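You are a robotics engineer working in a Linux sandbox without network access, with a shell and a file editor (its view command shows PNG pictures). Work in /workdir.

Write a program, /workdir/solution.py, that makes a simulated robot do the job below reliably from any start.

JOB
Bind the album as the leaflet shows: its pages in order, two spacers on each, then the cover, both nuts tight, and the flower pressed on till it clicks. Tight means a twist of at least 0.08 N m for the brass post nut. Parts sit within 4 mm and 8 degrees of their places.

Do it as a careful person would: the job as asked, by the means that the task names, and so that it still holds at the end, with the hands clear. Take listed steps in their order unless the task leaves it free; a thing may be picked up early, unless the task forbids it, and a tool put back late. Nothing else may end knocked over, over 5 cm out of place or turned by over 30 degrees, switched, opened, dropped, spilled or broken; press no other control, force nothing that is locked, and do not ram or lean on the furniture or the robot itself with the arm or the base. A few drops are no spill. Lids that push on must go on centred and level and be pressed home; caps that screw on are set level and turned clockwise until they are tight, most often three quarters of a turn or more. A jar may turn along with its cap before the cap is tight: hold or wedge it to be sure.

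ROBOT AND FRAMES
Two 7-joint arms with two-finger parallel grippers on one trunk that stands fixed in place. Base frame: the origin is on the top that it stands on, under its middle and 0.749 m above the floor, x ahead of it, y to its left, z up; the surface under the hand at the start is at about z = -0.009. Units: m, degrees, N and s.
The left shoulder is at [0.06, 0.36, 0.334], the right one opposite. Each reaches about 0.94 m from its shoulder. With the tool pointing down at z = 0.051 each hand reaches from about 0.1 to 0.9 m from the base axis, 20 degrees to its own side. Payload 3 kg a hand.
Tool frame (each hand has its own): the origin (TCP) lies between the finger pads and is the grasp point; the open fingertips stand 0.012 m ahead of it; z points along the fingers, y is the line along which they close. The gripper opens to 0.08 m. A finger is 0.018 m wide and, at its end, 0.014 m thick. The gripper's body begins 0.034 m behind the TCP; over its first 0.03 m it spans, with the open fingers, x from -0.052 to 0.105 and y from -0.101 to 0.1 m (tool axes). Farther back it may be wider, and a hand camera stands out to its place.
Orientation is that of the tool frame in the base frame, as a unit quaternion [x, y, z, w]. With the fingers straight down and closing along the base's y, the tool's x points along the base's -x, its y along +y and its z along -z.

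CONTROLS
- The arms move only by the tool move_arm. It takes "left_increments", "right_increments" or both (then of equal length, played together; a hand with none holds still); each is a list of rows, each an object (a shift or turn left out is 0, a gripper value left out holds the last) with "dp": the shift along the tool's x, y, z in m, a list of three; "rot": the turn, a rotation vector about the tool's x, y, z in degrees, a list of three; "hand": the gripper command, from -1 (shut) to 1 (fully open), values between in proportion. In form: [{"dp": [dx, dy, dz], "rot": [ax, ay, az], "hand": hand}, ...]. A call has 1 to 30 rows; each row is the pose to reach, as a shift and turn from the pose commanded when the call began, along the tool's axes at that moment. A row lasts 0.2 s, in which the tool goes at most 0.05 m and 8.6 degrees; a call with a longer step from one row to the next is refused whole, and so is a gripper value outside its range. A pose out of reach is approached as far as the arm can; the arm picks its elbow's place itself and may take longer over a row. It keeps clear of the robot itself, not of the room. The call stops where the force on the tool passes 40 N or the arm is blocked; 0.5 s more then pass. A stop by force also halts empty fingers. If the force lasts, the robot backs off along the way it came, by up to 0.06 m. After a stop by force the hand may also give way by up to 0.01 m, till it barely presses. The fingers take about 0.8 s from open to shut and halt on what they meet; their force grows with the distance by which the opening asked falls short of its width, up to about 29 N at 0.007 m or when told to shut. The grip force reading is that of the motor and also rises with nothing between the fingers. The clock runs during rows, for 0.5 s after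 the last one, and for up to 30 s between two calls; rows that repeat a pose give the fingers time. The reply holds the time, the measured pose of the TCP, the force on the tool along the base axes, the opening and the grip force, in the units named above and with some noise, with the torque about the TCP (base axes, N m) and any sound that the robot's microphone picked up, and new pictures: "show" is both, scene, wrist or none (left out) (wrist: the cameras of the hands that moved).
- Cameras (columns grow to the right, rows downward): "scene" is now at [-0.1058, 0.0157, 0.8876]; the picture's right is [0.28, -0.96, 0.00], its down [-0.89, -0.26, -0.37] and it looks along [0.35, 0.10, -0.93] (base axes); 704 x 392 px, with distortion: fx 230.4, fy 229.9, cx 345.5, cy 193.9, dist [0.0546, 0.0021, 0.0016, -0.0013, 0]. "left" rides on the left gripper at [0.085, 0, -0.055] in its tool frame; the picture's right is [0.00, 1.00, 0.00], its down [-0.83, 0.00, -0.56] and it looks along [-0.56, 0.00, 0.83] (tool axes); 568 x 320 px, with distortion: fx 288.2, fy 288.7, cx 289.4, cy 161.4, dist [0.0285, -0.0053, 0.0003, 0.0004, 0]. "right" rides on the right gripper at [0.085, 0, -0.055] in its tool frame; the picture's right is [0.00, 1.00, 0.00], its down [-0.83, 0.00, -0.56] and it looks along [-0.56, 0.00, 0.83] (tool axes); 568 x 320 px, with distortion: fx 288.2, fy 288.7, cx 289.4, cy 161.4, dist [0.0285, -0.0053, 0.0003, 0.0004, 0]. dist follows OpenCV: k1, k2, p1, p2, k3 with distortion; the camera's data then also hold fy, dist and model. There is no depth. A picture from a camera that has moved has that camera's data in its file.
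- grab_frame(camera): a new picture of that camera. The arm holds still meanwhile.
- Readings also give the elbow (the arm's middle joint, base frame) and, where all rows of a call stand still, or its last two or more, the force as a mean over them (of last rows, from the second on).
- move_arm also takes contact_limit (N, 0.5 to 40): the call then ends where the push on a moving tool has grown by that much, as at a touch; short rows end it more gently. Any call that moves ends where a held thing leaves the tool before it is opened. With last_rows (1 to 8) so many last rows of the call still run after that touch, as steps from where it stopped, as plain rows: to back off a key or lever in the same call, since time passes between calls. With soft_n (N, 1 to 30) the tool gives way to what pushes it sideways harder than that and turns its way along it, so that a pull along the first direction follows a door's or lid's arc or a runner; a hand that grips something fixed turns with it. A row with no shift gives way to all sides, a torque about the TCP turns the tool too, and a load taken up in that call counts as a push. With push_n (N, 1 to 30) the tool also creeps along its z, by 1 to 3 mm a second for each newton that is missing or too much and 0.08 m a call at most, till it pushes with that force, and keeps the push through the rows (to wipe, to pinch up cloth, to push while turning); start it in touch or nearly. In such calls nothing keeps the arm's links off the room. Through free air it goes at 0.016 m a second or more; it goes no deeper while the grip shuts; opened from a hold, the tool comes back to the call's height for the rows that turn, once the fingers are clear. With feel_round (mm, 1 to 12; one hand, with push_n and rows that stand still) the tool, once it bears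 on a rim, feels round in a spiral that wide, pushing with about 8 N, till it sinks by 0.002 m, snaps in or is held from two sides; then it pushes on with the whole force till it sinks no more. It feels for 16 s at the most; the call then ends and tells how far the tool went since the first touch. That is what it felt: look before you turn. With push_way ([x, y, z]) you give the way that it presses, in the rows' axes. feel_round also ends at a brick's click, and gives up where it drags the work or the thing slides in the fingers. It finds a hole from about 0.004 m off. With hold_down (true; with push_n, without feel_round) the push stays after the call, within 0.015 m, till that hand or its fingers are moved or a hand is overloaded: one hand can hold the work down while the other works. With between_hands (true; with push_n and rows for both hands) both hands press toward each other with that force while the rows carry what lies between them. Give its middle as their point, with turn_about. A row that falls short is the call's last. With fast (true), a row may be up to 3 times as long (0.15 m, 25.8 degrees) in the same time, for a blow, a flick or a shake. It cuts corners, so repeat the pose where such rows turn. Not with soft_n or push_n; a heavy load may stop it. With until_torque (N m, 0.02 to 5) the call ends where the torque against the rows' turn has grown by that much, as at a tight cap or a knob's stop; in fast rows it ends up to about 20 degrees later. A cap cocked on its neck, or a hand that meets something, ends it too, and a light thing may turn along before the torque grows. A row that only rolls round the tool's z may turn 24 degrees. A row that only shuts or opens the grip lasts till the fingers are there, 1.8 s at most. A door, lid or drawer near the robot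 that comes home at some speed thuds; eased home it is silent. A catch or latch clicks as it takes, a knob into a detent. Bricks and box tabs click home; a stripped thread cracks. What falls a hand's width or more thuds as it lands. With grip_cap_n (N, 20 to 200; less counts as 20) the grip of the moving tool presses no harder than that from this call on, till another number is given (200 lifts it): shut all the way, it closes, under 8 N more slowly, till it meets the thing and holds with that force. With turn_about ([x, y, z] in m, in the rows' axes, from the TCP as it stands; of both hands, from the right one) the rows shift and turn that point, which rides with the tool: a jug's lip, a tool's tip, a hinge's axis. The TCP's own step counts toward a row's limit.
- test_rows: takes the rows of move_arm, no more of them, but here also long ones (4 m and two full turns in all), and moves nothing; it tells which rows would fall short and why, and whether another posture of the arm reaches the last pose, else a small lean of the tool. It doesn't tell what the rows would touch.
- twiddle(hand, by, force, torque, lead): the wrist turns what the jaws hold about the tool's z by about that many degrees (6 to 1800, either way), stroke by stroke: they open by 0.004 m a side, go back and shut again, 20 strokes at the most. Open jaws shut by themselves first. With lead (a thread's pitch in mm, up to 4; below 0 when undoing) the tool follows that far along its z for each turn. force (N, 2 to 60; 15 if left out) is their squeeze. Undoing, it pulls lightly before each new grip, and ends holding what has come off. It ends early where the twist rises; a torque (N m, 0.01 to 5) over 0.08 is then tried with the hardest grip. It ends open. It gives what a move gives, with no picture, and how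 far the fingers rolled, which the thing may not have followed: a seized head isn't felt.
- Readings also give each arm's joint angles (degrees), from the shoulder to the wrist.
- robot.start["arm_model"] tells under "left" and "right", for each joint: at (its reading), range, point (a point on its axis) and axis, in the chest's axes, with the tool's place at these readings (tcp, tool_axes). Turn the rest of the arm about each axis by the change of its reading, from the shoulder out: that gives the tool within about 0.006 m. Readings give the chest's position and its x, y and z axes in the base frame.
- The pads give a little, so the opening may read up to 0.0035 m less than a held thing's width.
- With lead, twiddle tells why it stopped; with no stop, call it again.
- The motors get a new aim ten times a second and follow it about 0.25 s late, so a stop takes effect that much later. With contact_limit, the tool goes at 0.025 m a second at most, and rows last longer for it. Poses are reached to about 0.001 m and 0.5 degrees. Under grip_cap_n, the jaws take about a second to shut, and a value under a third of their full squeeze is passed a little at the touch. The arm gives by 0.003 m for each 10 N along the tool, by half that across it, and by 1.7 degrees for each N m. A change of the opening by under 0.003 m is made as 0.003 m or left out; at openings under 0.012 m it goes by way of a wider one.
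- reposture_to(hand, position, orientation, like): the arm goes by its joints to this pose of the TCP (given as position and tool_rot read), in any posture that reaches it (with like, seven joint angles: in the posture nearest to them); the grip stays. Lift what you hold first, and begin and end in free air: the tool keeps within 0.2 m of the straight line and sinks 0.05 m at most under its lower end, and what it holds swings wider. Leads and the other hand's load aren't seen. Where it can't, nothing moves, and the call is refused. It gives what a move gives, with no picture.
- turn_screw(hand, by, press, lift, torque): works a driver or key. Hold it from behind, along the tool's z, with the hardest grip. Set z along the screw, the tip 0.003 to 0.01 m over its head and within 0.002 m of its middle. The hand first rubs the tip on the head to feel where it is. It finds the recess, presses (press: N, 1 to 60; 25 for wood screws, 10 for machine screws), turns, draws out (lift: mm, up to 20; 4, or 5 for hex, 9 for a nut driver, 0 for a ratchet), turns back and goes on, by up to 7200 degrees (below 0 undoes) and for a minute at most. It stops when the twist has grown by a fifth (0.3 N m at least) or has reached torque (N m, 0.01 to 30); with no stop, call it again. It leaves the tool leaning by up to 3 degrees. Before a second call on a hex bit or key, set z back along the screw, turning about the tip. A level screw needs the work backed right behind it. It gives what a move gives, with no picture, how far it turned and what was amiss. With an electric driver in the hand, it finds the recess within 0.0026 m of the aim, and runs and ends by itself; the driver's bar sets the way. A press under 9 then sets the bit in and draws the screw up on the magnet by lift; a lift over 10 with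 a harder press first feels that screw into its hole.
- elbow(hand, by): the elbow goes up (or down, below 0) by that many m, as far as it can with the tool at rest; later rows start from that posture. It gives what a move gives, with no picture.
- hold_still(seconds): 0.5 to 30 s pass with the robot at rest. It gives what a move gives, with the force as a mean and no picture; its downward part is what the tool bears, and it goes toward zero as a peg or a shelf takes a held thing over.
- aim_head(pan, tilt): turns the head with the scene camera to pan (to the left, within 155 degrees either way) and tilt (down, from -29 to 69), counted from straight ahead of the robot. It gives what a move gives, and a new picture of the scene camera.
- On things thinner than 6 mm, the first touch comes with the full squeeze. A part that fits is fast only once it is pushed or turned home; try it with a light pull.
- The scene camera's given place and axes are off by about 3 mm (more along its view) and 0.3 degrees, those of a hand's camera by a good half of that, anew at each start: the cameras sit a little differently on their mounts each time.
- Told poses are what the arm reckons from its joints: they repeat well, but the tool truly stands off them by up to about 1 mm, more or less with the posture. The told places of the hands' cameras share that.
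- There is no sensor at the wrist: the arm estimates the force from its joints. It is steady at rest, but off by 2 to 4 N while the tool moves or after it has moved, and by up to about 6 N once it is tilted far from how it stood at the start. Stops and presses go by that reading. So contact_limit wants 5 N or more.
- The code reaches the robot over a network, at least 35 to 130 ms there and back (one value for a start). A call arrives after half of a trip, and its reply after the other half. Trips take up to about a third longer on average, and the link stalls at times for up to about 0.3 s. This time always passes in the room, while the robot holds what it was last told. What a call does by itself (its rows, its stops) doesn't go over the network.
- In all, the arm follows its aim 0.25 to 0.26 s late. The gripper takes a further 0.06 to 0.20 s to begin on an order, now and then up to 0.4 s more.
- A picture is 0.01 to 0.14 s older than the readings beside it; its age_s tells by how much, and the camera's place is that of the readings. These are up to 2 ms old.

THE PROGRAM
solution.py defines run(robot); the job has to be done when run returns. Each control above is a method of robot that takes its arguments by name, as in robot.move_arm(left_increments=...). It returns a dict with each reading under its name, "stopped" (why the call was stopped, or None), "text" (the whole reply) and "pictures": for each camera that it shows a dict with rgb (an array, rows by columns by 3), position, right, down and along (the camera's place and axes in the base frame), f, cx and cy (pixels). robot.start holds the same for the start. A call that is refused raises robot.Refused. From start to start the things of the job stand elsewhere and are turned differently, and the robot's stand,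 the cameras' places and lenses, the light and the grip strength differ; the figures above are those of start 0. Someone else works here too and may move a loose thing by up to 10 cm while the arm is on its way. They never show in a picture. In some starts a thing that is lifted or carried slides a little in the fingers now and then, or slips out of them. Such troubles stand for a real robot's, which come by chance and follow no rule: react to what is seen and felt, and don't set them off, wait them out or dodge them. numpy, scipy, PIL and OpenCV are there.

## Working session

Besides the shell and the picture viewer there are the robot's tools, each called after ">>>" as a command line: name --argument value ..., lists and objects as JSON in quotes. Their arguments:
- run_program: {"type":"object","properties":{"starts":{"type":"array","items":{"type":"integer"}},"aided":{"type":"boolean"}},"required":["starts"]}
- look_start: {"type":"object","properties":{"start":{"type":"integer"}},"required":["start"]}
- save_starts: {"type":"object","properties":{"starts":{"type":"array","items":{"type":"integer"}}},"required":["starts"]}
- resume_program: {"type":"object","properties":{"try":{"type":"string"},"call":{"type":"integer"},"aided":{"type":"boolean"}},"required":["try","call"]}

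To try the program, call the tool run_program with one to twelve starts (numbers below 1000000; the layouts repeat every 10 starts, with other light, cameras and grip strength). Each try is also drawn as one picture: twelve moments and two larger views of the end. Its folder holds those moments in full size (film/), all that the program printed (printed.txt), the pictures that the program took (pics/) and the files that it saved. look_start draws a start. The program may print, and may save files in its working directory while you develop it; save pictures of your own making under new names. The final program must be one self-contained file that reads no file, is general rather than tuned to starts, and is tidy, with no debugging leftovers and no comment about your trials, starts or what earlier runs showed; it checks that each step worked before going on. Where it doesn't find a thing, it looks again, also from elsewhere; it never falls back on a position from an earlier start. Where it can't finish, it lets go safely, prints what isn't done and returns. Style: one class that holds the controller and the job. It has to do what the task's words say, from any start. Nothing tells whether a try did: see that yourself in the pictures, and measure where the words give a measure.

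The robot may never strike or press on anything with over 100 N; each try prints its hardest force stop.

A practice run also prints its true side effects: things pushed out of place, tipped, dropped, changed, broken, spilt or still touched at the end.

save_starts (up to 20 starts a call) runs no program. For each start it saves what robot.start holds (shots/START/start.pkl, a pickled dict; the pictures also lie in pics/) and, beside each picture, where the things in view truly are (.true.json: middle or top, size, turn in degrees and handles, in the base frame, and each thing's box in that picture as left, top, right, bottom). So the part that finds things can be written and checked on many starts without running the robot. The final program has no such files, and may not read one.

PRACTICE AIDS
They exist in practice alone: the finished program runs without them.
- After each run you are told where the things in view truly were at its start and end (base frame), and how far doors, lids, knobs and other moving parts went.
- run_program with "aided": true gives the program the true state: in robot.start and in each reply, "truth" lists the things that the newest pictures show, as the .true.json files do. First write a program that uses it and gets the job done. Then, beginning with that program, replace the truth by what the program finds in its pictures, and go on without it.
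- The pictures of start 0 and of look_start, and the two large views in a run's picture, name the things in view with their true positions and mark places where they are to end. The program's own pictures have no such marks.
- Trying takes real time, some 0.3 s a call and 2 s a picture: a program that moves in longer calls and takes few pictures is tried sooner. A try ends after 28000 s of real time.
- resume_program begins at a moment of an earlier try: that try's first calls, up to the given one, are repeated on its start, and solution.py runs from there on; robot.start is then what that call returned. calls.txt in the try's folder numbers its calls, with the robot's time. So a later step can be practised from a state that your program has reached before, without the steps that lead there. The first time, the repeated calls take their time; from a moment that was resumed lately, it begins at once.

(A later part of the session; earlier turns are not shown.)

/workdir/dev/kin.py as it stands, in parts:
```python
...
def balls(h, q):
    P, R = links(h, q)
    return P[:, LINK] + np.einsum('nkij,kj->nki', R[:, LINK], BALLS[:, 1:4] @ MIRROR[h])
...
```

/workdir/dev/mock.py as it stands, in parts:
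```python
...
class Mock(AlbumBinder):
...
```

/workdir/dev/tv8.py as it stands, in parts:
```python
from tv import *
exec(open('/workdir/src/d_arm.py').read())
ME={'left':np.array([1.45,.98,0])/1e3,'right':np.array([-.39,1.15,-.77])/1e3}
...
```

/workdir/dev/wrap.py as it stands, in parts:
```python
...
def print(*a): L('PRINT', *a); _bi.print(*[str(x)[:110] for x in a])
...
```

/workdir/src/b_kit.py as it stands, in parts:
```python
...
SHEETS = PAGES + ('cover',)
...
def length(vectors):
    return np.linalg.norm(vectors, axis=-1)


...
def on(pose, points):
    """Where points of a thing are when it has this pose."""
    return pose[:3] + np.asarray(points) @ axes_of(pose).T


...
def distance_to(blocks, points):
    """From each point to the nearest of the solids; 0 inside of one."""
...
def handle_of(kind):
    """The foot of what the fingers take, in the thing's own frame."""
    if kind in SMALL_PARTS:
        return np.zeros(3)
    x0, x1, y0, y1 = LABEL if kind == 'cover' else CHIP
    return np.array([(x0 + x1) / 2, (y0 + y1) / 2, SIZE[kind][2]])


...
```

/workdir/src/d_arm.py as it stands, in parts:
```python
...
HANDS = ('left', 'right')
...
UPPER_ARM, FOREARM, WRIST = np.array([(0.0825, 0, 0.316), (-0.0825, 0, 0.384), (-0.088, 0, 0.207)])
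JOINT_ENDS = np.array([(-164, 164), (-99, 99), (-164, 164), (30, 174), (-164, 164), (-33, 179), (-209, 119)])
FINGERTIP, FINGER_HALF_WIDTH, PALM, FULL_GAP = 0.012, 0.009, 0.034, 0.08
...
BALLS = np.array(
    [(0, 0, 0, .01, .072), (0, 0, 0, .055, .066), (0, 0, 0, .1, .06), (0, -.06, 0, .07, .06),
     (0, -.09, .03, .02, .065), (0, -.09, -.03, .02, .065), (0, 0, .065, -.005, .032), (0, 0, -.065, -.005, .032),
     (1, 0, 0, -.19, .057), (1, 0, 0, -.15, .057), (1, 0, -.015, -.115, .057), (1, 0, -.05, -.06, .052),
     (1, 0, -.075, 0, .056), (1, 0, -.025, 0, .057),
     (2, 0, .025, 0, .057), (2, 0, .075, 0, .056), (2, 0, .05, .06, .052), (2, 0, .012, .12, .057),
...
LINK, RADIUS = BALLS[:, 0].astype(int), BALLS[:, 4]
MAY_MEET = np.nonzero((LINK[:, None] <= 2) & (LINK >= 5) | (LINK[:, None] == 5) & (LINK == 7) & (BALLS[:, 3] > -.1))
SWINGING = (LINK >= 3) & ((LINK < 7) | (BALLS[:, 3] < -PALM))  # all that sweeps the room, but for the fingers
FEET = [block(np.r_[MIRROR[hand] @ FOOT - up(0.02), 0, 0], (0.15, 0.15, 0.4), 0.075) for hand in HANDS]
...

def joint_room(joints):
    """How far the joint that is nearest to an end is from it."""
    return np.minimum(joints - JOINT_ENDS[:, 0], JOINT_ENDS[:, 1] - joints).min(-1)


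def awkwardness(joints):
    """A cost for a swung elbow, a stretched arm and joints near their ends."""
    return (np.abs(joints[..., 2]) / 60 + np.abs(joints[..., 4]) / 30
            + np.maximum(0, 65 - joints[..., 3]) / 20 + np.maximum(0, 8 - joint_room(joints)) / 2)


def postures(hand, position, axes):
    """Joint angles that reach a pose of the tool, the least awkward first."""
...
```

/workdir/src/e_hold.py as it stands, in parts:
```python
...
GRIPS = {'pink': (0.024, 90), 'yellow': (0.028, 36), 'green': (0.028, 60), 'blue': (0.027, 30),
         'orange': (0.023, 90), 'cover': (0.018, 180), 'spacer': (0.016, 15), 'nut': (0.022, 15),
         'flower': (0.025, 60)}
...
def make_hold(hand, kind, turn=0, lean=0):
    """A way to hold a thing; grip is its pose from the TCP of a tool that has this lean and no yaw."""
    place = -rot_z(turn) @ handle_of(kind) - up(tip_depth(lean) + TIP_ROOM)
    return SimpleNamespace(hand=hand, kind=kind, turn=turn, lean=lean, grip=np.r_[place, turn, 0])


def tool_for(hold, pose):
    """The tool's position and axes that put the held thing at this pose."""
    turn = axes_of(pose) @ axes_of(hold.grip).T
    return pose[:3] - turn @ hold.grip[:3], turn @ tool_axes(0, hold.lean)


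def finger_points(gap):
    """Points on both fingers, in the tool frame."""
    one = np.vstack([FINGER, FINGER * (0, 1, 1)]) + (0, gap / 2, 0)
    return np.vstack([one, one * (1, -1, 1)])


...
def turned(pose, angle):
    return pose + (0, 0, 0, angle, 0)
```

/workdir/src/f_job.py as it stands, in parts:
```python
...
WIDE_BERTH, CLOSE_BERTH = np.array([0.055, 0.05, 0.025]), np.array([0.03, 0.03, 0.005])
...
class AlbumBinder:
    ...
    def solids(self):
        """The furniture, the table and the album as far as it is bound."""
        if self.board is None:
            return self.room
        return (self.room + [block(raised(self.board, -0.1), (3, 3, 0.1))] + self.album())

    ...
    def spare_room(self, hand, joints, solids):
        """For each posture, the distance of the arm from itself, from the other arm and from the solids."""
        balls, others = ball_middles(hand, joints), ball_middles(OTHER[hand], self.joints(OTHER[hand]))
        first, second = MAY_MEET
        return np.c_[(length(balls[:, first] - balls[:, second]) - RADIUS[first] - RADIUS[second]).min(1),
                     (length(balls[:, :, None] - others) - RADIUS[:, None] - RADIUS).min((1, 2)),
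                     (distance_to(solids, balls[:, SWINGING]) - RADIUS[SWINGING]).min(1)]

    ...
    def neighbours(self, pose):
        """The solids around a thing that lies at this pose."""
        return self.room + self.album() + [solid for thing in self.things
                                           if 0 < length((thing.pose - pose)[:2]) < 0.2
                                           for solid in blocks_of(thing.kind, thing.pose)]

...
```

```bash
cd /workdir; python - <<'E'
p='/workdir/src/d_arm.py'; s=open(p).read()
s=s.replace("MAY_MEET = np.nonzero((LINK[:, None] <= 2) & (LINK >= 5) | (LINK[:, None] == 5) & (LINK == 7) & (BALLS[:, 3] > -.1))\n","")
s=s.replace("(-33, 179)","(-33, 130)")
s=s.replace('''def joint_room(''','''def least_gap(balls, some, other_balls, others):
    """For each posture, the least distance between two sets of balls."""
    first, second = balls[:, some], other_balls[:, others].transpose(0, 2, 1)
    squares = np.sum(first ** 2, 2, keepdims=True) + np.sum(second ** 2, 1, keepdims=True) - 2 * first @ second
    return (np.sqrt(np.abs(squares)) - RADIUS[some, None] - RADIUS[others]).min((1, 2))


def joint_room(''')
open(p,'w').write(s)
p='/workdir/src/f_job.py'; s=open(p).read()
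s=s.replace('''        first, second = MAY_MEET
        return np.c_[(length(balls[:, first] - balls[:, second]) - RADIUS[first] - RADIUS[second]).min(1),
                     (length(balls[:, :, None] - others) - RADIUS[:, None] - RADIUS).min((1, 2)),
''','''        return np.c_[least_gap(balls, LINK <= 2, balls, LINK >= 5), least_gap(balls, LINK >= 3, others, LINK >= 0),
''')
open(p,'w').write(s)
E
cd dev; export OMP_NUM_THREADS=1 OPENBLAS_NUM_THREADS=1; (timeout 550 python mock.py 0 1 2 3 4 > /tmp/m1 2>&1 &  timeout 550 python mock.py 5 6 7 8 9 > /tmp/m2 2>&1; wait); cat /tmp/m1 /tmp/m2 | tail -60
```

```text
L 0 cpu 28 rep 73 pin:l(0.0) spa:l(0.0) spa:l(0.0) yel:l288/40(2.3) > yel:l(0.0) spa:l(0.0) spa:l(0.0) gre:l(1.1) spa:l(0.0) spa:l(1.3) blu:l240/40(3.1) > blu:l(0.0) spa:l(1.4) spa:l/15(0.7) > spa:l(0.5) ora:l(7.1) spa:l/-15(1.3) > spa:l(0.0) spa:l/30(4.2) > spa:l(0.0) cov:l180(0.0)
the near spacer on the green page: the right arm has no free way
the near spacer on the green page: the right arm has no free way
L 1 cpu 31 rep 64 pin:r180(0.0) spa:r(0.1) spa:r(0.2) yel:r180(0.5) spa:r(1.3) spa:r(1.9) gre:r180(0.0) spa:r(6.7) spa:r/15(5.0) spa:r/15(6.5) spa:r/-15(5.9) > spa:r(0.1) blu:r180(2.0) spa:r/-15(5.3) > spa:r(0.0) spa:r/15(7.6) > spa:r(0.0) ora:r(0.5) > ora:r180(0.0) spa:r/15(8.0) > spa:r(0.0) spa:r/-15(8.6) > spa:r(0.0) cov:r180(1.5)
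the orange page: there is no free place for the orange
the far spacer on the orange page: no spacer is within reach
the far spacer on the orange page: no spacer is within reach
the far spacer on the orange page: no spacer is within reach
Not done: the far spacer on the orange page
L 2 cpu 27 rep 46 pin:l(1.4) spa:l(0.0) spa:l(0.0) yel:l(6.6) spa:l(0.0) spa:l(0.0) gre:l(0.3) spa:l(0.2) spa:l(0.5) blu:l(6.3) spa:l(1.4) spa:l(7.5) ora:r180(3.6) > > ora:r(1.6)
the pink page: the pink can not be held as it must be
the near spacer on the blue page: the spacer can not be held as it must be
the orange page: no orange is within reach
the orange page: no orange is within reach
the orange page: no orange is within reach
Not done: the orange page
L 3 cpu 43 rep 51 pin:l(0.0) > pin:l(0.0) > pin:l(0.0) > pin:l(2.9) spa:l(0.0) spa:l(0.0) yel:l180(6.4) spa:l(0.0) spa:l(0.2) gre:l(0.0) spa:l(2.7) spa:l(6.3) blu:l(0.0) spa:l(7.0) spa:r/30(2.0) > spa:r(0.0) > spa:r(2.0) > spa:r(0.1)
the yellow page: no yellow is within reach
the yellow page: no yellow is within reach
the yellow page: no yellow is within reach
Not done: the yellow page
L 4 cpu 7 rep 11 pin:l(0.0) spa:l(0.0) spa:l(0.0)
the far spacer on the blue page: the spacer can not be held as it must be
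the near spacer on the blue page: there is no free place for the spacer
the near spacer on the orange page: no spacer is within reach
the near spacer on the orange page: no spacer is within reach
the near spacer on the orange page: no spacer is within reach
Not done: the near spacer on the orange page
L 5 cpu 57 rep 56 pin:l(0.0) spa:l(0.0) spa:l(0.0) yel:l(0.0) spa:l(0.1) spa:l(0.4) gre:l(0.6) spa:l(2.1) spa:l(3.6) blu:l(6.3) spa:r(6.7) > spa:r(6.7) > spa:r(0.0) > spa:r(0.2) spa:l(0.5) > spa:l(0.1) > > spa:l(0.5) ora:l(0.2) spa:l/-15(0.0) > spa:l(0.0)
the near spacer on the blue page: the spacer can not be held as it must be
the near spacer on the blue page: the spacer can not be held as it must be
the near spacer on the blue page: the spacer can not be held as it must be
Not done: the near spacer on the blue page
L 6 cpu 78 rep 53 pin:l270(0.0) > pin:l180(0.0) spa:l(0.0) spa:l(0.0) yel:l180/40(4.7) > yel:l(0.0) spa:l(2.2) spa:l(2.8) gre:l(0.0) spa:l(6.3) spa:l(6.5) blu:l(0.0) spa:l(6.5) spa:r/15(2.7) > spa:r(0.2) > spa:r(0.0) > spa:r(0.1) > spa:r(1.4) > spa:r(0.3) > spa:r(0.1) > spa:r(4.9) > spa:r(0.2) >
the near spacer on the orange page: the spacer can not be held as it must be
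L 7 cpu 54 rep 60 pin:l(0.0) spa:l(0.0) spa:l(0.0) yel:l216/40(3.4) > yel:l(2.1) spa:l(0.0) spa:l(0.3) gre:l(0.0) spa:l(1.1) spa:l(0.7) blu:l90/-15(7.8) > blu:l(3.5) spa:l(2.2) spa:l(2.2) ora:l90/15(7.5) > ora:l(1.6) spa:l/-15(0.7) > spa:l(2.0) spa:r/-15(2.3) > spa:r(0.0) > spa:r(0.0) > spa:r(1.7) cov:r180(0.0)
the green page: the green can not be held as it must be
the near spacer on the orange page: the right arm has no free way
the near spacer on the orange page: the right arm has no free way
L 8 cpu 34 rep 71 pin:l(0.0) spa:l(0.2) spa:l(0.2) yel:l(1.0) spa:l(0.4) spa:l(1.0) gre:r240(4.6) > gre:r240(6.4) > gre:r240(0.0) > gre:r180(2.3) spa:r(1.3) spa:r/-15(7.7) > spa:r(0.0) blu:r180(0.0) spa:r/15(8.2) > spa:r(0.0) spa:r/15(9.5) > spa:r(0.0) ora:r/-15(1.8) > ora:r180(0.0) spa:r/15(8.9) > spa:r(0.0) spa:r/30(3.9) spa:r/30(4.2) spa:r/30(5.4) > spa:r(0.3) cov:r/30(0.6) > cov:r180(0.5)
the green page: there is no free place for the green
L 9 cpu 28 rep 66 pin:l90/-15(0.8) > pin:l180(0.0) spa:l(0.0) spa:l(0.9) yel:l(0.0) spa:l(1.6) spa:l(3.5) gre:r60(0.0) > gre:r60(2.5) > gre:r(0.0) > > gre:r180(2.1) spa:r(0.3) spa:r(6.6) blu:r(0.0) spa:r/-15(7.4) > spa:r(0.0) spa:r/15(8.3) > spa:r(0.0) ora:r(0.2) spa:r/-15(9.4) > spa:r(0.0) spa:r/40(4.5) > spa:r(0.0) cov:r180(0.0)
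```

```bash
cd /workdir/dev; export OMP_NUM_THREADS=1 OPENBLAS_NUM_THREADS=1; cat > dbg2.py <<'E'
from mock import *
def scan(L,kind,xy,leans=(0,15,-15,30,-30,40,48,55)):
    m=Mock(L); m.pile=0.05
    th=min([t for t in m.things if t.kind==kind],key=lambda t:length(on(t.pose,handle_of(kind))[:2]-xy))
    nb=m.neighbours(th.pose); print('L',L,kind,th.pose)
    for hand in HANDS:
      for lean in leans:
        best=None
        for turn in range(0,360,GRIPS[kind][1]):
            hold=make_hold(hand,kind,turn*(kind in SHEETS),lean); pose=turned(th.pose,turn*(kind not in SHEETS))
            p,a=tool_for(hold,pose); Q=postures(hand,p,a)
            if not len(Q): continue
            fr=distance_to(nb,p+finger_points(GRIPS[kind][0]+.01)@a.T).min()
            S=m.spare_room(hand,Q,m.solids()); sc=np.minimum((S-CLOSE_BERTH).min(1),fr-.002).clip(max=.01)-awkwardness(Q)*.002; i=sc.argmax()
            if best is None or sc[i]>best[0]: best=(sc[i],turn,S[i],round(fr,3),awkwardness(Q[i]).round(1),Q[i].round(0))
        if best and best[0]>-.025: print('  ',hand,lean,*best[1:])
scan(4,'yellow',(.17,.39)); scan(2,'spacer',(.07,-.01)); scan(3,'orange',(.44,.4)); scan(5,'spacer',(.17,-.41)); scan(6,'spacer',(.14,.28)); scan(8,'nut',(.16,-.4))
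E
python dbg2.py
```

```text
L 4 yellow [   0.201    0.418    0.    -133.       0.   ]
   left -15 0 [0.018 0.543 0.031] 0.04 4.9 [ -35.   24.   -7.  166. -143.   -7.  -32.]
   left -30 36 [0.03  0.499 0.004] 0.04 5.9 [   4.   37.  -21.  152. -157.  -26.  -29.]
   left 48 216 [0.02  0.495 0.015] 0.039 2.0 [-14.  17.   1. 170.  -2.  42.   1.]
   left 55 216 [0.03  0.507 0.006] 0.038 0.1 [-14.  21.   1. 165.  -2.  49.   1.]
   right -15 72 [0.238 0.016 0.025] 0.038 2.2 [ 47.  75.  49.  70. -42.  51. -61.]
   right -30 72 [0.236 0.018 0.002] 0.032 1.3 [ 46.  72.  44.  74. -17.  42. -79.]
   right 40 252 [0.236 0.012 0.024] 0.028 0.8 [47. 72. 41. 74.  3. 41. 86.]
   right 48 252 [0.236 0.018 0.015] 0.024 0.8 [41. 78. 49. 73.  1. 42. 83.]
   right 55 252 [0.237 0.018 0.006] 0.021 0.9 [37. 83. 54. 72. -0. 44. 80.]
L 2 spacer [  0.073  -0.014   0.    -35.      0.   ]
   left 0 60 [ 0.113  0.172 -0.012] 0.0 0.1 [ 89.  21.  -0. 157.   4.   2. 110.]
   left 15 75 [ 0.104  0.197 -0.008] 0.0 0.8 [ 47.  27.  34. 161.   7. -11. 110.]
   left -15 180 [ 0.126  0.167 -0.001] 0.0 0.8 [  48.   25.   31.  152.   -7.   18. -130.]
   left 30 330 [ 0.153  0.123 -0.011] 0.0 0.3 [ 64.  27.  18. 139.   1.  45.  17.]
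   left -30 165 [0.148 0.14  0.002] 0.0 0.5 [  49.   29.   30.  141.    0.   40. -151.]
   left 40 330 [ 0.167  0.111 -0.003] 0.0 0.4 [ 61.  32.  21. 131.   0.  57.  17.]
   left 48 330 [0.179 0.1   0.003] 0.0 0.4 [ 60.  37.  21. 125.   0.  67.  17.]
   left 55 15 [0.16  0.145 0.004] 0.003 0.9 [ 16.  50.  48. 136.   2.  50.  44.]
   right 0 60 [ 0.102  0.195 -0.012] 0.0 0.0 [ 88.  19.  -0. 162.   0.  -1.  63.]
   right 15 75 [ 0.116  0.196 -0.008] 0.0 0.5 [ 54.  21.  27. 156.   1.  17.  39.]
   right -15 180 [ 0.095  0.218 -0.001] 0.0 0.6 [ 43.  26.  34. 165.   1. -12. -72.]
   right 30 90 [ 0.139  0.158 -0.012] 0.0 0.5 [ 52.  25.  28. 145.   1.  39.  24.]
   right -30 255 [0.134 0.18  0.002] 0.0 0.7 [  37.   28.   38.  148.   -0.   34. -144.]
   right 40 90 [ 0.154  0.147 -0.01 ] 0.0 0.5 [ 47.  31.  30. 138.  -0.  51.  24.]
   right 48 75 [ 0.157  0.163 -0.001] 0.0 0.7 [ 31.  39.  40. 137.   1.  54.  33.]
   right 55 30 [0.126 0.195 0.004] 0.004 0.9 [ -4.  56.  53. 151.   0.  27.  54.]
L 3 orange [  0.445   0.448   0.    -93.      0.   ]
   left 0 270 [0.117 0.483 0.027] 0.042 0.0 [ -7.  21.   0. 155.   0.   4. -10.]
   left 15 270 [0.137 0.476 0.029] 0.04 0.1 [ -2.  21.  -3. 147.  -2.  27.  -7.]
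   left -15 270 [0.103 0.515 0.015] 0.046 0.1 [-16.  25.   8. 161.  -0. -21. -13.]
   left 30 270 [0.159 0.476 0.012] 0.038 0.2 [  2.  26.  -7. 136.  -1.  48.  -7.]
   left -30 0 [ 0.13   0.611 -0.   ] 0.033 0.9 [ -71.   35.   48.  150.    2.   20. -121.]
   left 40 180 [ 0.138  0.638 -0.003] 0.032 0.9 [-80.  43.  51. 146.   0.  28.  56.]
   left 48 180 [ 0.145  0.655 -0.006] 0.03 0.9 [-84.  49.  52. 143.   1.  35.  53.]
   left 55 180 [ 0.151  0.666 -0.008] 0.028 0.9 [-86.  54.  52. 140.   2.  41.  50.]
   right 30 0 [ 0.24   0.157 -0.001] 0.033 2.4 [  44.   83.   36.   49.  -31.   29. -201.]
   right -30 180 [ 0.24   0.132 -0.001] 0.033 1.1 [ 53.  78.  17.  51.  -2.  27. -33.]
   right 40 0 [ 0.24   0.184 -0.004] 0.028 2.4 [  38.   85.   42.   56.  -37.   16. -201.]
   right 48 0 [ 0.24   0.136 -0.007] 0.024 1.8 [ 50.  78.  26.  59.  33.   6. 108.]
   right 55 0 [ 0.24   0.156 -0.01 ] 0.021 1.4 [ 39.  85.  45.  61.  13.  -1. 108.]
L 5 spacer [  0.168  -0.405   0.    -37.      0.   ]
   left 30 60 [0.239 0.008 0.033] 0.061 1.0 [ 52.  74.  40.  65. -11.  47.  96.]
   left -30 240 [0.239 0.018 0.002] 0.061 1.7 [ 47.  79.  50.  64. -25.  49. -78.]
   left 40 60 [0.239 0.017 0.022] 0.06 0.8 [49. 77. 43. 65. -2. 47. 87.]
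   left 48 60 [0.24  0.018 0.013] 0.06 0.9 [47. 80. 46. 64.  3. 48. 81.]
   left 55 60 [0.24  0.018 0.004] 0.061 1.1 [43. 85. 52. 62.  2. 50. 78.]
   right -15 225 [0.021 0.467 0.029] 0.061 4.8 [ -4.  24.  10. 166. 139.  -7.  38.]
   right -30 210 [0.028 0.558 0.002] 0.06 5.7 [-25.  36.  16. 152. 155. -26.  23.]
   right 40 330 [0.017 0.355 0.022] 0.05 5.8 [ 57.  55. -63. 170.  82.  83. -34.]
   right 48 15 [0.023 0.514 0.013] 0.052 1.6 [-21.  17.  -1. 169.   1.  42.  -1.]
   right 55 15 [0.034 0.522 0.004] 0.052 0.0 [-21.  22.  -1. 164.   1.  49.  -1.]
L 6 spacer [  0.137   0.28    0.    -66.      0.   ]
   left -15 165 [0.015 0.258 0.029] 0.063 4.9 [ 70.  24.   5. 166. 143.  -6.  31.]
   left -30 195 [0.025 0.32  0.002] 0.054 5.5 [ 34.  37.  19. 152. 155. -25.  28.]
   left 48 15 [0.017 0.316 0.013] 0.051 2.1 [ 54.  17.  -5. 170.   0.  41.  -2.]
   left 55 15 [0.025 0.303 0.004] 0.05 0.1 [ 54.  22.  -4. 165.   0.  48.  -2.]
   right -15 165 [0.198 0.015 0.029] 0.063 0.1 [ 76.  43.   7. 113.   0.  10. -19.]
   right 30 330 [0.188 0.005 0.032] 0.063 0.0 [  82.   45.    1.  119.   -1.  -14. -181.]
   right -30 195 [0.195 0.025 0.002] 0.054 0.6 [ 46.  52.  35. 115.   0.   5. -64.]
   right 40 75 [0.228 0.01  0.022] 0.067 0.7 [43. 64. 40. 87. -1. 58. 62.]
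   right 48 45 [0.21  0.018 0.013] 0.05 0.9 [ 28.  68.  51. 104.   2.  31.  77.]
   right 55 15 [0.191 0.025 0.004] 0.05 1.0 [ 20.  77.  57. 117.   1.  -5.  89.]
L 8 nut [  0.158  -0.401   0.    -71.      0.   ]
   left -30 270 [0.239 0.009 0.002] 0.038 1.7 [ 48.  79.  49.  64. -24.  50. -81.]
   left 48 90 [0.24  0.009 0.013] 0.032 1.0 [46. 82. 49. 62. -2. 52. 81.]
   left 55 90 [0.24  0.009 0.004] 0.03 1.2 [44. 87. 54. 59. -1. 55. 78.]
   right -30 225 [0.022 0.526 0.002] 0.045 5.4 [  -8.   37.  -22.  154. -152.  -25.  -33.]
   right 48 75 [0.014 0.218 0.013] 0.034 3.1 [ 87.  57. -56. 166.  64.  69. -54.]
   right 55 45 [0.022 0.527 0.004] 0.034 0.1 [-26.  21.   1. 166.   1.  48.   0.]
```

```bash
cd /workdir/runs; for r in 004_start5 005_start5 008_start2; do echo == $r; sed -n '/^def run/,$p' $r/solution.py | cut -c1-220 | head -42; done; grep -n "fall short" 00[458]_start*/log.txt 00[458]*/printed.txt | cut -c1-330 | head -8
```

```text
== 004_start5
def run(robot):
    b = Base(robot)
    for h in HANDS:
        p, R = b.cmd[h]
        b.go(h, [min(p[0], 0.45), p[1], 0.38])
    # pictures of the robot
    b.jp('right', [0.40, -0.36, 0.3], down(0))
    b.jp('left', [0.35, 0.2, 0.3], down(0))
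    b.jp('left', [0.3, 0.12, 0.2], down(0))
    b.jp('right', [0.3, -0.2, 0.36], down(90, -40))
    b.snap('right', 'r0')
    b.jp('left', [0.3, 0.12, 0.2], down(-90)); b.snap('right', 'r1')
    b.jp('left', [0.42, 0.36, 0.2], down(0))
    b.jp('right', [0.22, -0.05, 0.25], down(110, -20))
    b.jp('right', [0.2, 0.08, 0.15], down(110, -35)); b.snap('right', 'r2')
    b.jp('right', [0.3, -0.12, 0.2], down(0))
    b.jp('left', [0.3, 0.2, 0.36], down(-90, -40)); b.snap('left', 'l0')
    b.jp('left', [0.42, 0.36, 0.3], down(0))
    # probes toward the own base
    rng = np.random.default_rng(0)
    for h in HANDS[::-1]:
        for k in range(14):
            az = rng.uniform(-35, 35); yaw = az + rng.choice([0, 180, 180, 90, -90]) + rng.uniform(-15, 15); tilt = rng.choice([0, 0, 15, 30])
            e = np.array([np.cos(np.radians(az)), np.sin(np.radians(az)), 0]); t = np.cross([0, 0, 1], e)
            R = Rot.from_rotvec(t * tilt, degrees=True) * down(yaw)
            best = None
            for r in np.arange(0.3, 0.08, -0.01):
                p = FOOT[h] + r * e + [0, 0, 0.06]
                Q = ik(h, p, R.as_matrix()); Q = Q[((Q > LIM[h][:, 0] + 4) & (Q < LIM[h][:, 1] - 4)).all(1) & (np.abs(Q[:, 2]) < 100)]
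                if len(Q):
                    g = selfgap(h, Q)[0]
                    if g.max() > 0.03: best = Q[g.argmax()], p
            if best is None: print('none', az, yaw, tilt); continue
            q, p = best
            home = np.array([az, 0, 0, 160, 0, 20, 0.]); mid = home.copy(); mid[[4, 6]] = q[[4, 6]]; mid[5] = 10
            if not (b.joints(h, home) and b.joints(h, mid) and b.joints(h, q)): continue
            r = b.go(h, p - 0.06 * e, step=0.003)
            print('PROBE', h, round(az), round(yaw - az), tilt, 'r', np.linalg.norm((p - FOOT[h])[:2]).round(3), np.linalg.norm((b.pose(h)[0] - FOOT[h])[:2]).round(3), b.q(h), [x[0].round(3).item() for x in selfgap(h, b.
            b.go(h, p); b.joints(h, mid); b.joints(h, home)
== 005_start5
def run(robot):
    b = Base(robot)
    for h in HANDS:
        p, R = b.cmd[h]
        b.go(h, [min(p[0], 0.45), p[1], 0.38])
    b.jp('right', [0.40, -0.36, 0.3], down(0))
    b.jp('left', [0.40, 0.36, 0.3], down(0))
    rng = np.random.default_rng(0)
    def low(h, qa, qb):
        Q = qa + np.linspace(0, 1, 30)[:, None] * (qb - qa)
        return (balls(h, Q)[:, LINK > 2, 2] - RAD[LINK > 2]).min()
    for h in HANDS[::-1]:
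        b.go(h, hand=-0.2, hold=3)
        for k in range(24):
            az = rng.uniform(-45, 45); yaw = az + rng.choice([0, 180, 180, 180, 90, -90, 135, -135]) + rng.uniform(-15, 15); tilt = rng.choice([0, 0, 15, 30, 45])
            e = np.array([np.cos(np.radians(az)), np.sin(np.radians(az)), 0]); t = np.cross([0, 0, 1], e)
            R = Rot.from_rotvec(t * tilt, degrees=True) * down(yaw)
            best = None
            a = az * MIRROR[h][1, 1]
            for r in np.arange(0.3, 0.08, -0.01):
                p = FOOT[h] + r * e + [0, 0, 0.07]
                Q = ik(h, p, R.as_matrix()); Q = Q[((Q > LIM[h][:, 0] + 6) & (Q < LIM[h][:, 1] - 6)).all(1) & (np.abs(Q[:, 2]) < 70) & (np.abs(Q[:, 1]) < 45)]
                if len(Q):
                    g = selfgap(h, Q)[0]
                    if g.max() > 0.06: best = Q[g.argmax()], p
            if best is None: print('none', az, yaw, tilt); continue
            q, p = best
            home = np.array([a, -20, 0, 155, 0, 40, 0.]); mid = home.copy(); mid[[4, 6]] = q[[4, 6]]; mid[5] = 0
            if min(low(h, home, mid), low(h, mid, q)) < 0.02: print('low', q); continue
            if not (b.joints(h, home) and b.joints(h, mid) and b.joints(h, q)):
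                print('PROBE refused', h, round(az), round(yaw - az), tilt, np.linalg.norm((p - FOOT[h])[:2]).round(3), [x[0].round(3).item() for x in selfgap(h, q)]); b.joints(h, home); continue
            b.go(h, p - [0, 0, 0.04])
            r = b.go(h, p - [0, 0, 0.04] - 0.06 * e, step=0.003)
            print('PROBE', h, round(az), round(yaw - az), tilt, 'r', np.linalg.norm((p - FOOT[h])[:2]).round(3), np.linalg.norm((b.pose(h)[0] - FOOT[h])[:2]).round(3), b.pose(h)[0][2], b.q(h).round(), [x[0].round(3).item
            b.go(h, p - [0, 0, 0.04]); b.go(h, p); b.joints(h, mid); b.joints(h, home)
    r = robot.test_rows(left_increments=[{'dp': [0.1, 0, 0.1]}, {'dp': [0.25, 0, 0.15]}]); print('TEST', r)
== 008_start2
def run(robot):
    b = Base(robot)
    things = {}
    def note(r):
        for t in r.get('truth') or []:
            things[(t['name'], round(t['centre'][0], 2), round(t['centre'][1], 2))] = t
    for h in HANDS:
        p, R = b.cmd[h]
        b.go(h, [p[0], p[1], max(p[2], 0.33)])
        b.go(h, [min(p[0], 0.44), p[1], 0.36])
    def ring(h, az, r, z, lean):
        az = az * MIRROR[h][1, 1]
        return b.jp(h, FOOT[h] + rz(az) @ [r, 0, z], down(az, lean))
    for h in HANDS: ring(h, 0, 0.36, 0.38, 0)
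    for h in HANDS: ring(h, -60, 0.36, 0.38, 0)
    r = robot.aim_head(pan=0, tilt=66)
    print(type(r['truth']), str(r['truth'])[:300])
    T = r['truth']
    if isinstance(T, dict): T = T.get('things') or sum([v if isinstance(v, list) else v['things'] for v in T.values()], [])
    board = [t for t in T if 'back board' in t['name']][0]
    bc = np.array(board['centre']); by = board['yaw']; top = board['foot_top_z'][1]
    def near(n): return min([t for t in T if n in t['name']], key=lambda t: np.linalg.norm(np.array(t['centre'][:2]) - [0.27, 0.05]))
    table = near('spacer')['foot_top_z'][0]
    posts = [np.r_[bc[:2], top] + rz(by) @ [-0.052, s * 0.026, 0] for s in (1, -1)]
    h = 'left'; R = down(by)
    def say(tag): print(tag, b.last['text'][:60].replace('\n', ' | '), '...', {k: v for k, v in b.last.items() if k not in ('pictures', 'text', 'truth') and not k.startswith(('right', 'chest', 'head', 'left_joint', 'left
    def pick(t, name, dz=0.0145, R=R):
        c = np.array(t['centre']); c[2] = table
        b.go(h, np.r_[b.cmd[h][0][:2], table + 0.12])
        b.go(h, c + [0, 0, 0.12], R, step=0.03, hand=0.0); b.snap(h, name + '_hover')
        b.go(h, c + [0, 0, 0.035], step=0.02); b.snap(h, name + '_low')
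        b.go(h, c + [0, 0, dz], step=0.004); b.snap(h, name + '_at')
        b.go(h, hand=-1); b.snap(h, name + '_grip')
        e = b.pose(h)[0] - c
        b.go(h, c + [0, 0, 0.12], step=0.02); b.snap(h, name + '_up')
        return e
    b.jp(h, posts[0] * .5 + posts[1] * .5 + [0, 0, 0.2], R)
    for k, (x, y) in enumerate([(-.03, .05), (-.03, 0), (-.03, -.05), (-.052, .026), (-.052, -.026)]):
        b.go(h, np.r_[bc[:2], top + 0.03] + rz(by) @ [x, y, 0], step=0.02); b.snap(h, f'posts{k}')
    mode = 1 if abs(near('flower')['centre'][1]) < 0.06 else 0
    if mode == 0:
        e = pick(near('spacer'), 'spacer')
005_start5/log.txt:578:TEST {'stopped': None, 'text': 'left hand would fall short: row 2 (row 2: joint 4 at its end (1 is at the shoulder); short by 0.117 m and 0.0 degrees; no clear posture reaches the last pose from here; it does with the tool turned by [4.0, 30.0, 0.0] degrees about the base axes)', 'left hand would fall shor
```

```bash
cd /workdir/runs; grep PROBE 005_start5/log.txt | cut -c1-150 | head -48; grep -h "body\|reach" 005_start5/log.txt | cut -c1-260 | sed 's/[0-9.]\+/N/g' | sort | uniq -c | sort -rn | head
```

```text
PROBE right 12 76 0 r 0.22 0.204 0.03 [  30.   14.    2.  165.  126.   -1. -182.] [0.044, 1, 45] ["the arm would meet the robot's"] None
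PROBE right -44 192 45 r 0.16 0.112 0.0301 [-103.   19.   46.  172.  -29.   45. -172.] [0.027, 0, 51] [" the arm would meet the robot'"] None
PROBE right 39 165 45 r 0.16 0.12 0.0297 [  97.   19.  -45.  171.   28.   46. -185.] [0.035, 0, 51] [" the arm would meet the robot'"] None
PROBE right -18 166 15 r 0.28 0.22 0.0298 [  32.   10.  -38.  174.   34.   16. -188.] [0.064, 30, 38] [] None
PROBE right 43 185 30 r 0.23 0.17 0.0298 [  -6.   10.   42.  173.  -20.   31. -171.] [0.035, 13, 29] [] None
PROBE right 17 -101 0 r 0.26 0.205 0.0299 [   0.   14.   -3.  165. -126.   -1. -153.] [0.044, 1, 37] [" the arm would meet the robot'"] None
PROBE right 8 87 0 r 0.23 0.21 0.0304 [ -45.   35.   65.  174.   73.  -33. -150.] [0.041, 13, 32] ['joint 4, 6 at its end (1 is at'] None
PROBE right -37 189 45 r 0.16 0.111 0.0297 [ -97.   19.   46.  172.  -30.   45. -168.] [0.026, 0, 51] [" the arm would meet the robot'"] None
PROBE right -23 122 45 r 0.19 0.13 0.0309 [  45.   25.  -52.  168.   36.   51. -148.] [0.045, 0, 51] [] None
PROBE right 27 -103 0 r 0.26 0.205 0.0303 [  10.   14.   -3.  165. -125.   -1. -151.] [0.044, 1, 37] [" the arm would meet the robot'"] None
PROBE right -27 131 45 r 0.17 0.125 0.03 [  37.   22.  -49.  170.   32.   48. -154.] [0.04, 0, 51] [" the arm would meet the robot'"] None
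PROBE left -5 180 45 r 0.16 0.112 0.0296 [ -23.   13.   23.  173.  -12.   41. -172.] [0.027, 0, 51] [" the arm would meet the robot'"] None
PROBE left -7 -120 30 r 0.28 0.22 0.0302 [  76.   23.  -56.  164.   38.   41. -147.] [0.061, 32, 44] [] None
PROBE left 0 189 15 r 0.28 0.22 0.0303 [  49.    9.  -37.  174.   34.   16. -194.] [0.06, 30, 38] [] None
PROBE left -8 186 30 r 0.23 0.17 0.0296 [  24.    7.  -14.  174.    5.   29. -177.] [0.07, 32, 42] [] None
PROBE left 29 172 15 r 0.28 0.22 0.0297 [  18.    9.  -36.  174.   31.   16. -208.] [0.052, 30, 38] [] None
PROBE left 27 173 45 r 0.16 0.111 0.0298 [ -84.   18.   44.  172.  -27.   44. -168.] [0.026, 0, 51] [" the arm would meet the robot'"] None
PROBE left -41 138 30 r 0.3 0.241 0.0299 [ -36.   34.   62.  159.  -48.   50. -187.] [0.061, 13, 28] [] None
PROBE left -42 -150 30 r 0.23 0.17 0.0302 [  85.    9.  -36.  174.   15.   30. -160.] [0.066, 32, 44] [] None
PROBE left 23 193 15 r 0.28 0.22 0.0299 [  25.   10.  -37.  174.   33.   16. -189.] [0.063, 30, 38] [] None
PROBE left -39 167 45 r 0.16 0.12 0.0297 [ -23.   21.   48.  170.  -31.   47. -171.] [0.03, 13, 29] [" the arm would meet the robot'"] None
PROBE left -14 194 15 r 0.28 0.22 0.0303 [  63.    9.  -38.  174.   33.   16. -188.] [0.064, 30, 38] [] None
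PROBE left -8 184 45 r 0.16 0.112 0.0299 [  22.   12.  -12.  173.    6.   41. -180.] [0.027, 0, 51] [" the arm would meet the robot'"] None
      7 right hand out of reach, approached as far as the arm can: row N (row N: the arm would meet the robot's body; short by N m and N degrees)
      4 left hand out of reach, approached as far as the arm can: row N (row N: the arm would meet the robot's body; short by N m and N degrees)
      1 right hand out of reach, approached as far as the arm can: row N (row N: joint N, N at its end (N is at the shoulder); short by N m and N degrees)
      1 TEST {'stopped': None, 'text': 'left hand would fall short: row N (row N: joint N at its end (N is at the shoulder); short by N m and N degrees; no clear posture reaches the last pose from here; it does with the tool turned by [N, N, N] degrees ab
```

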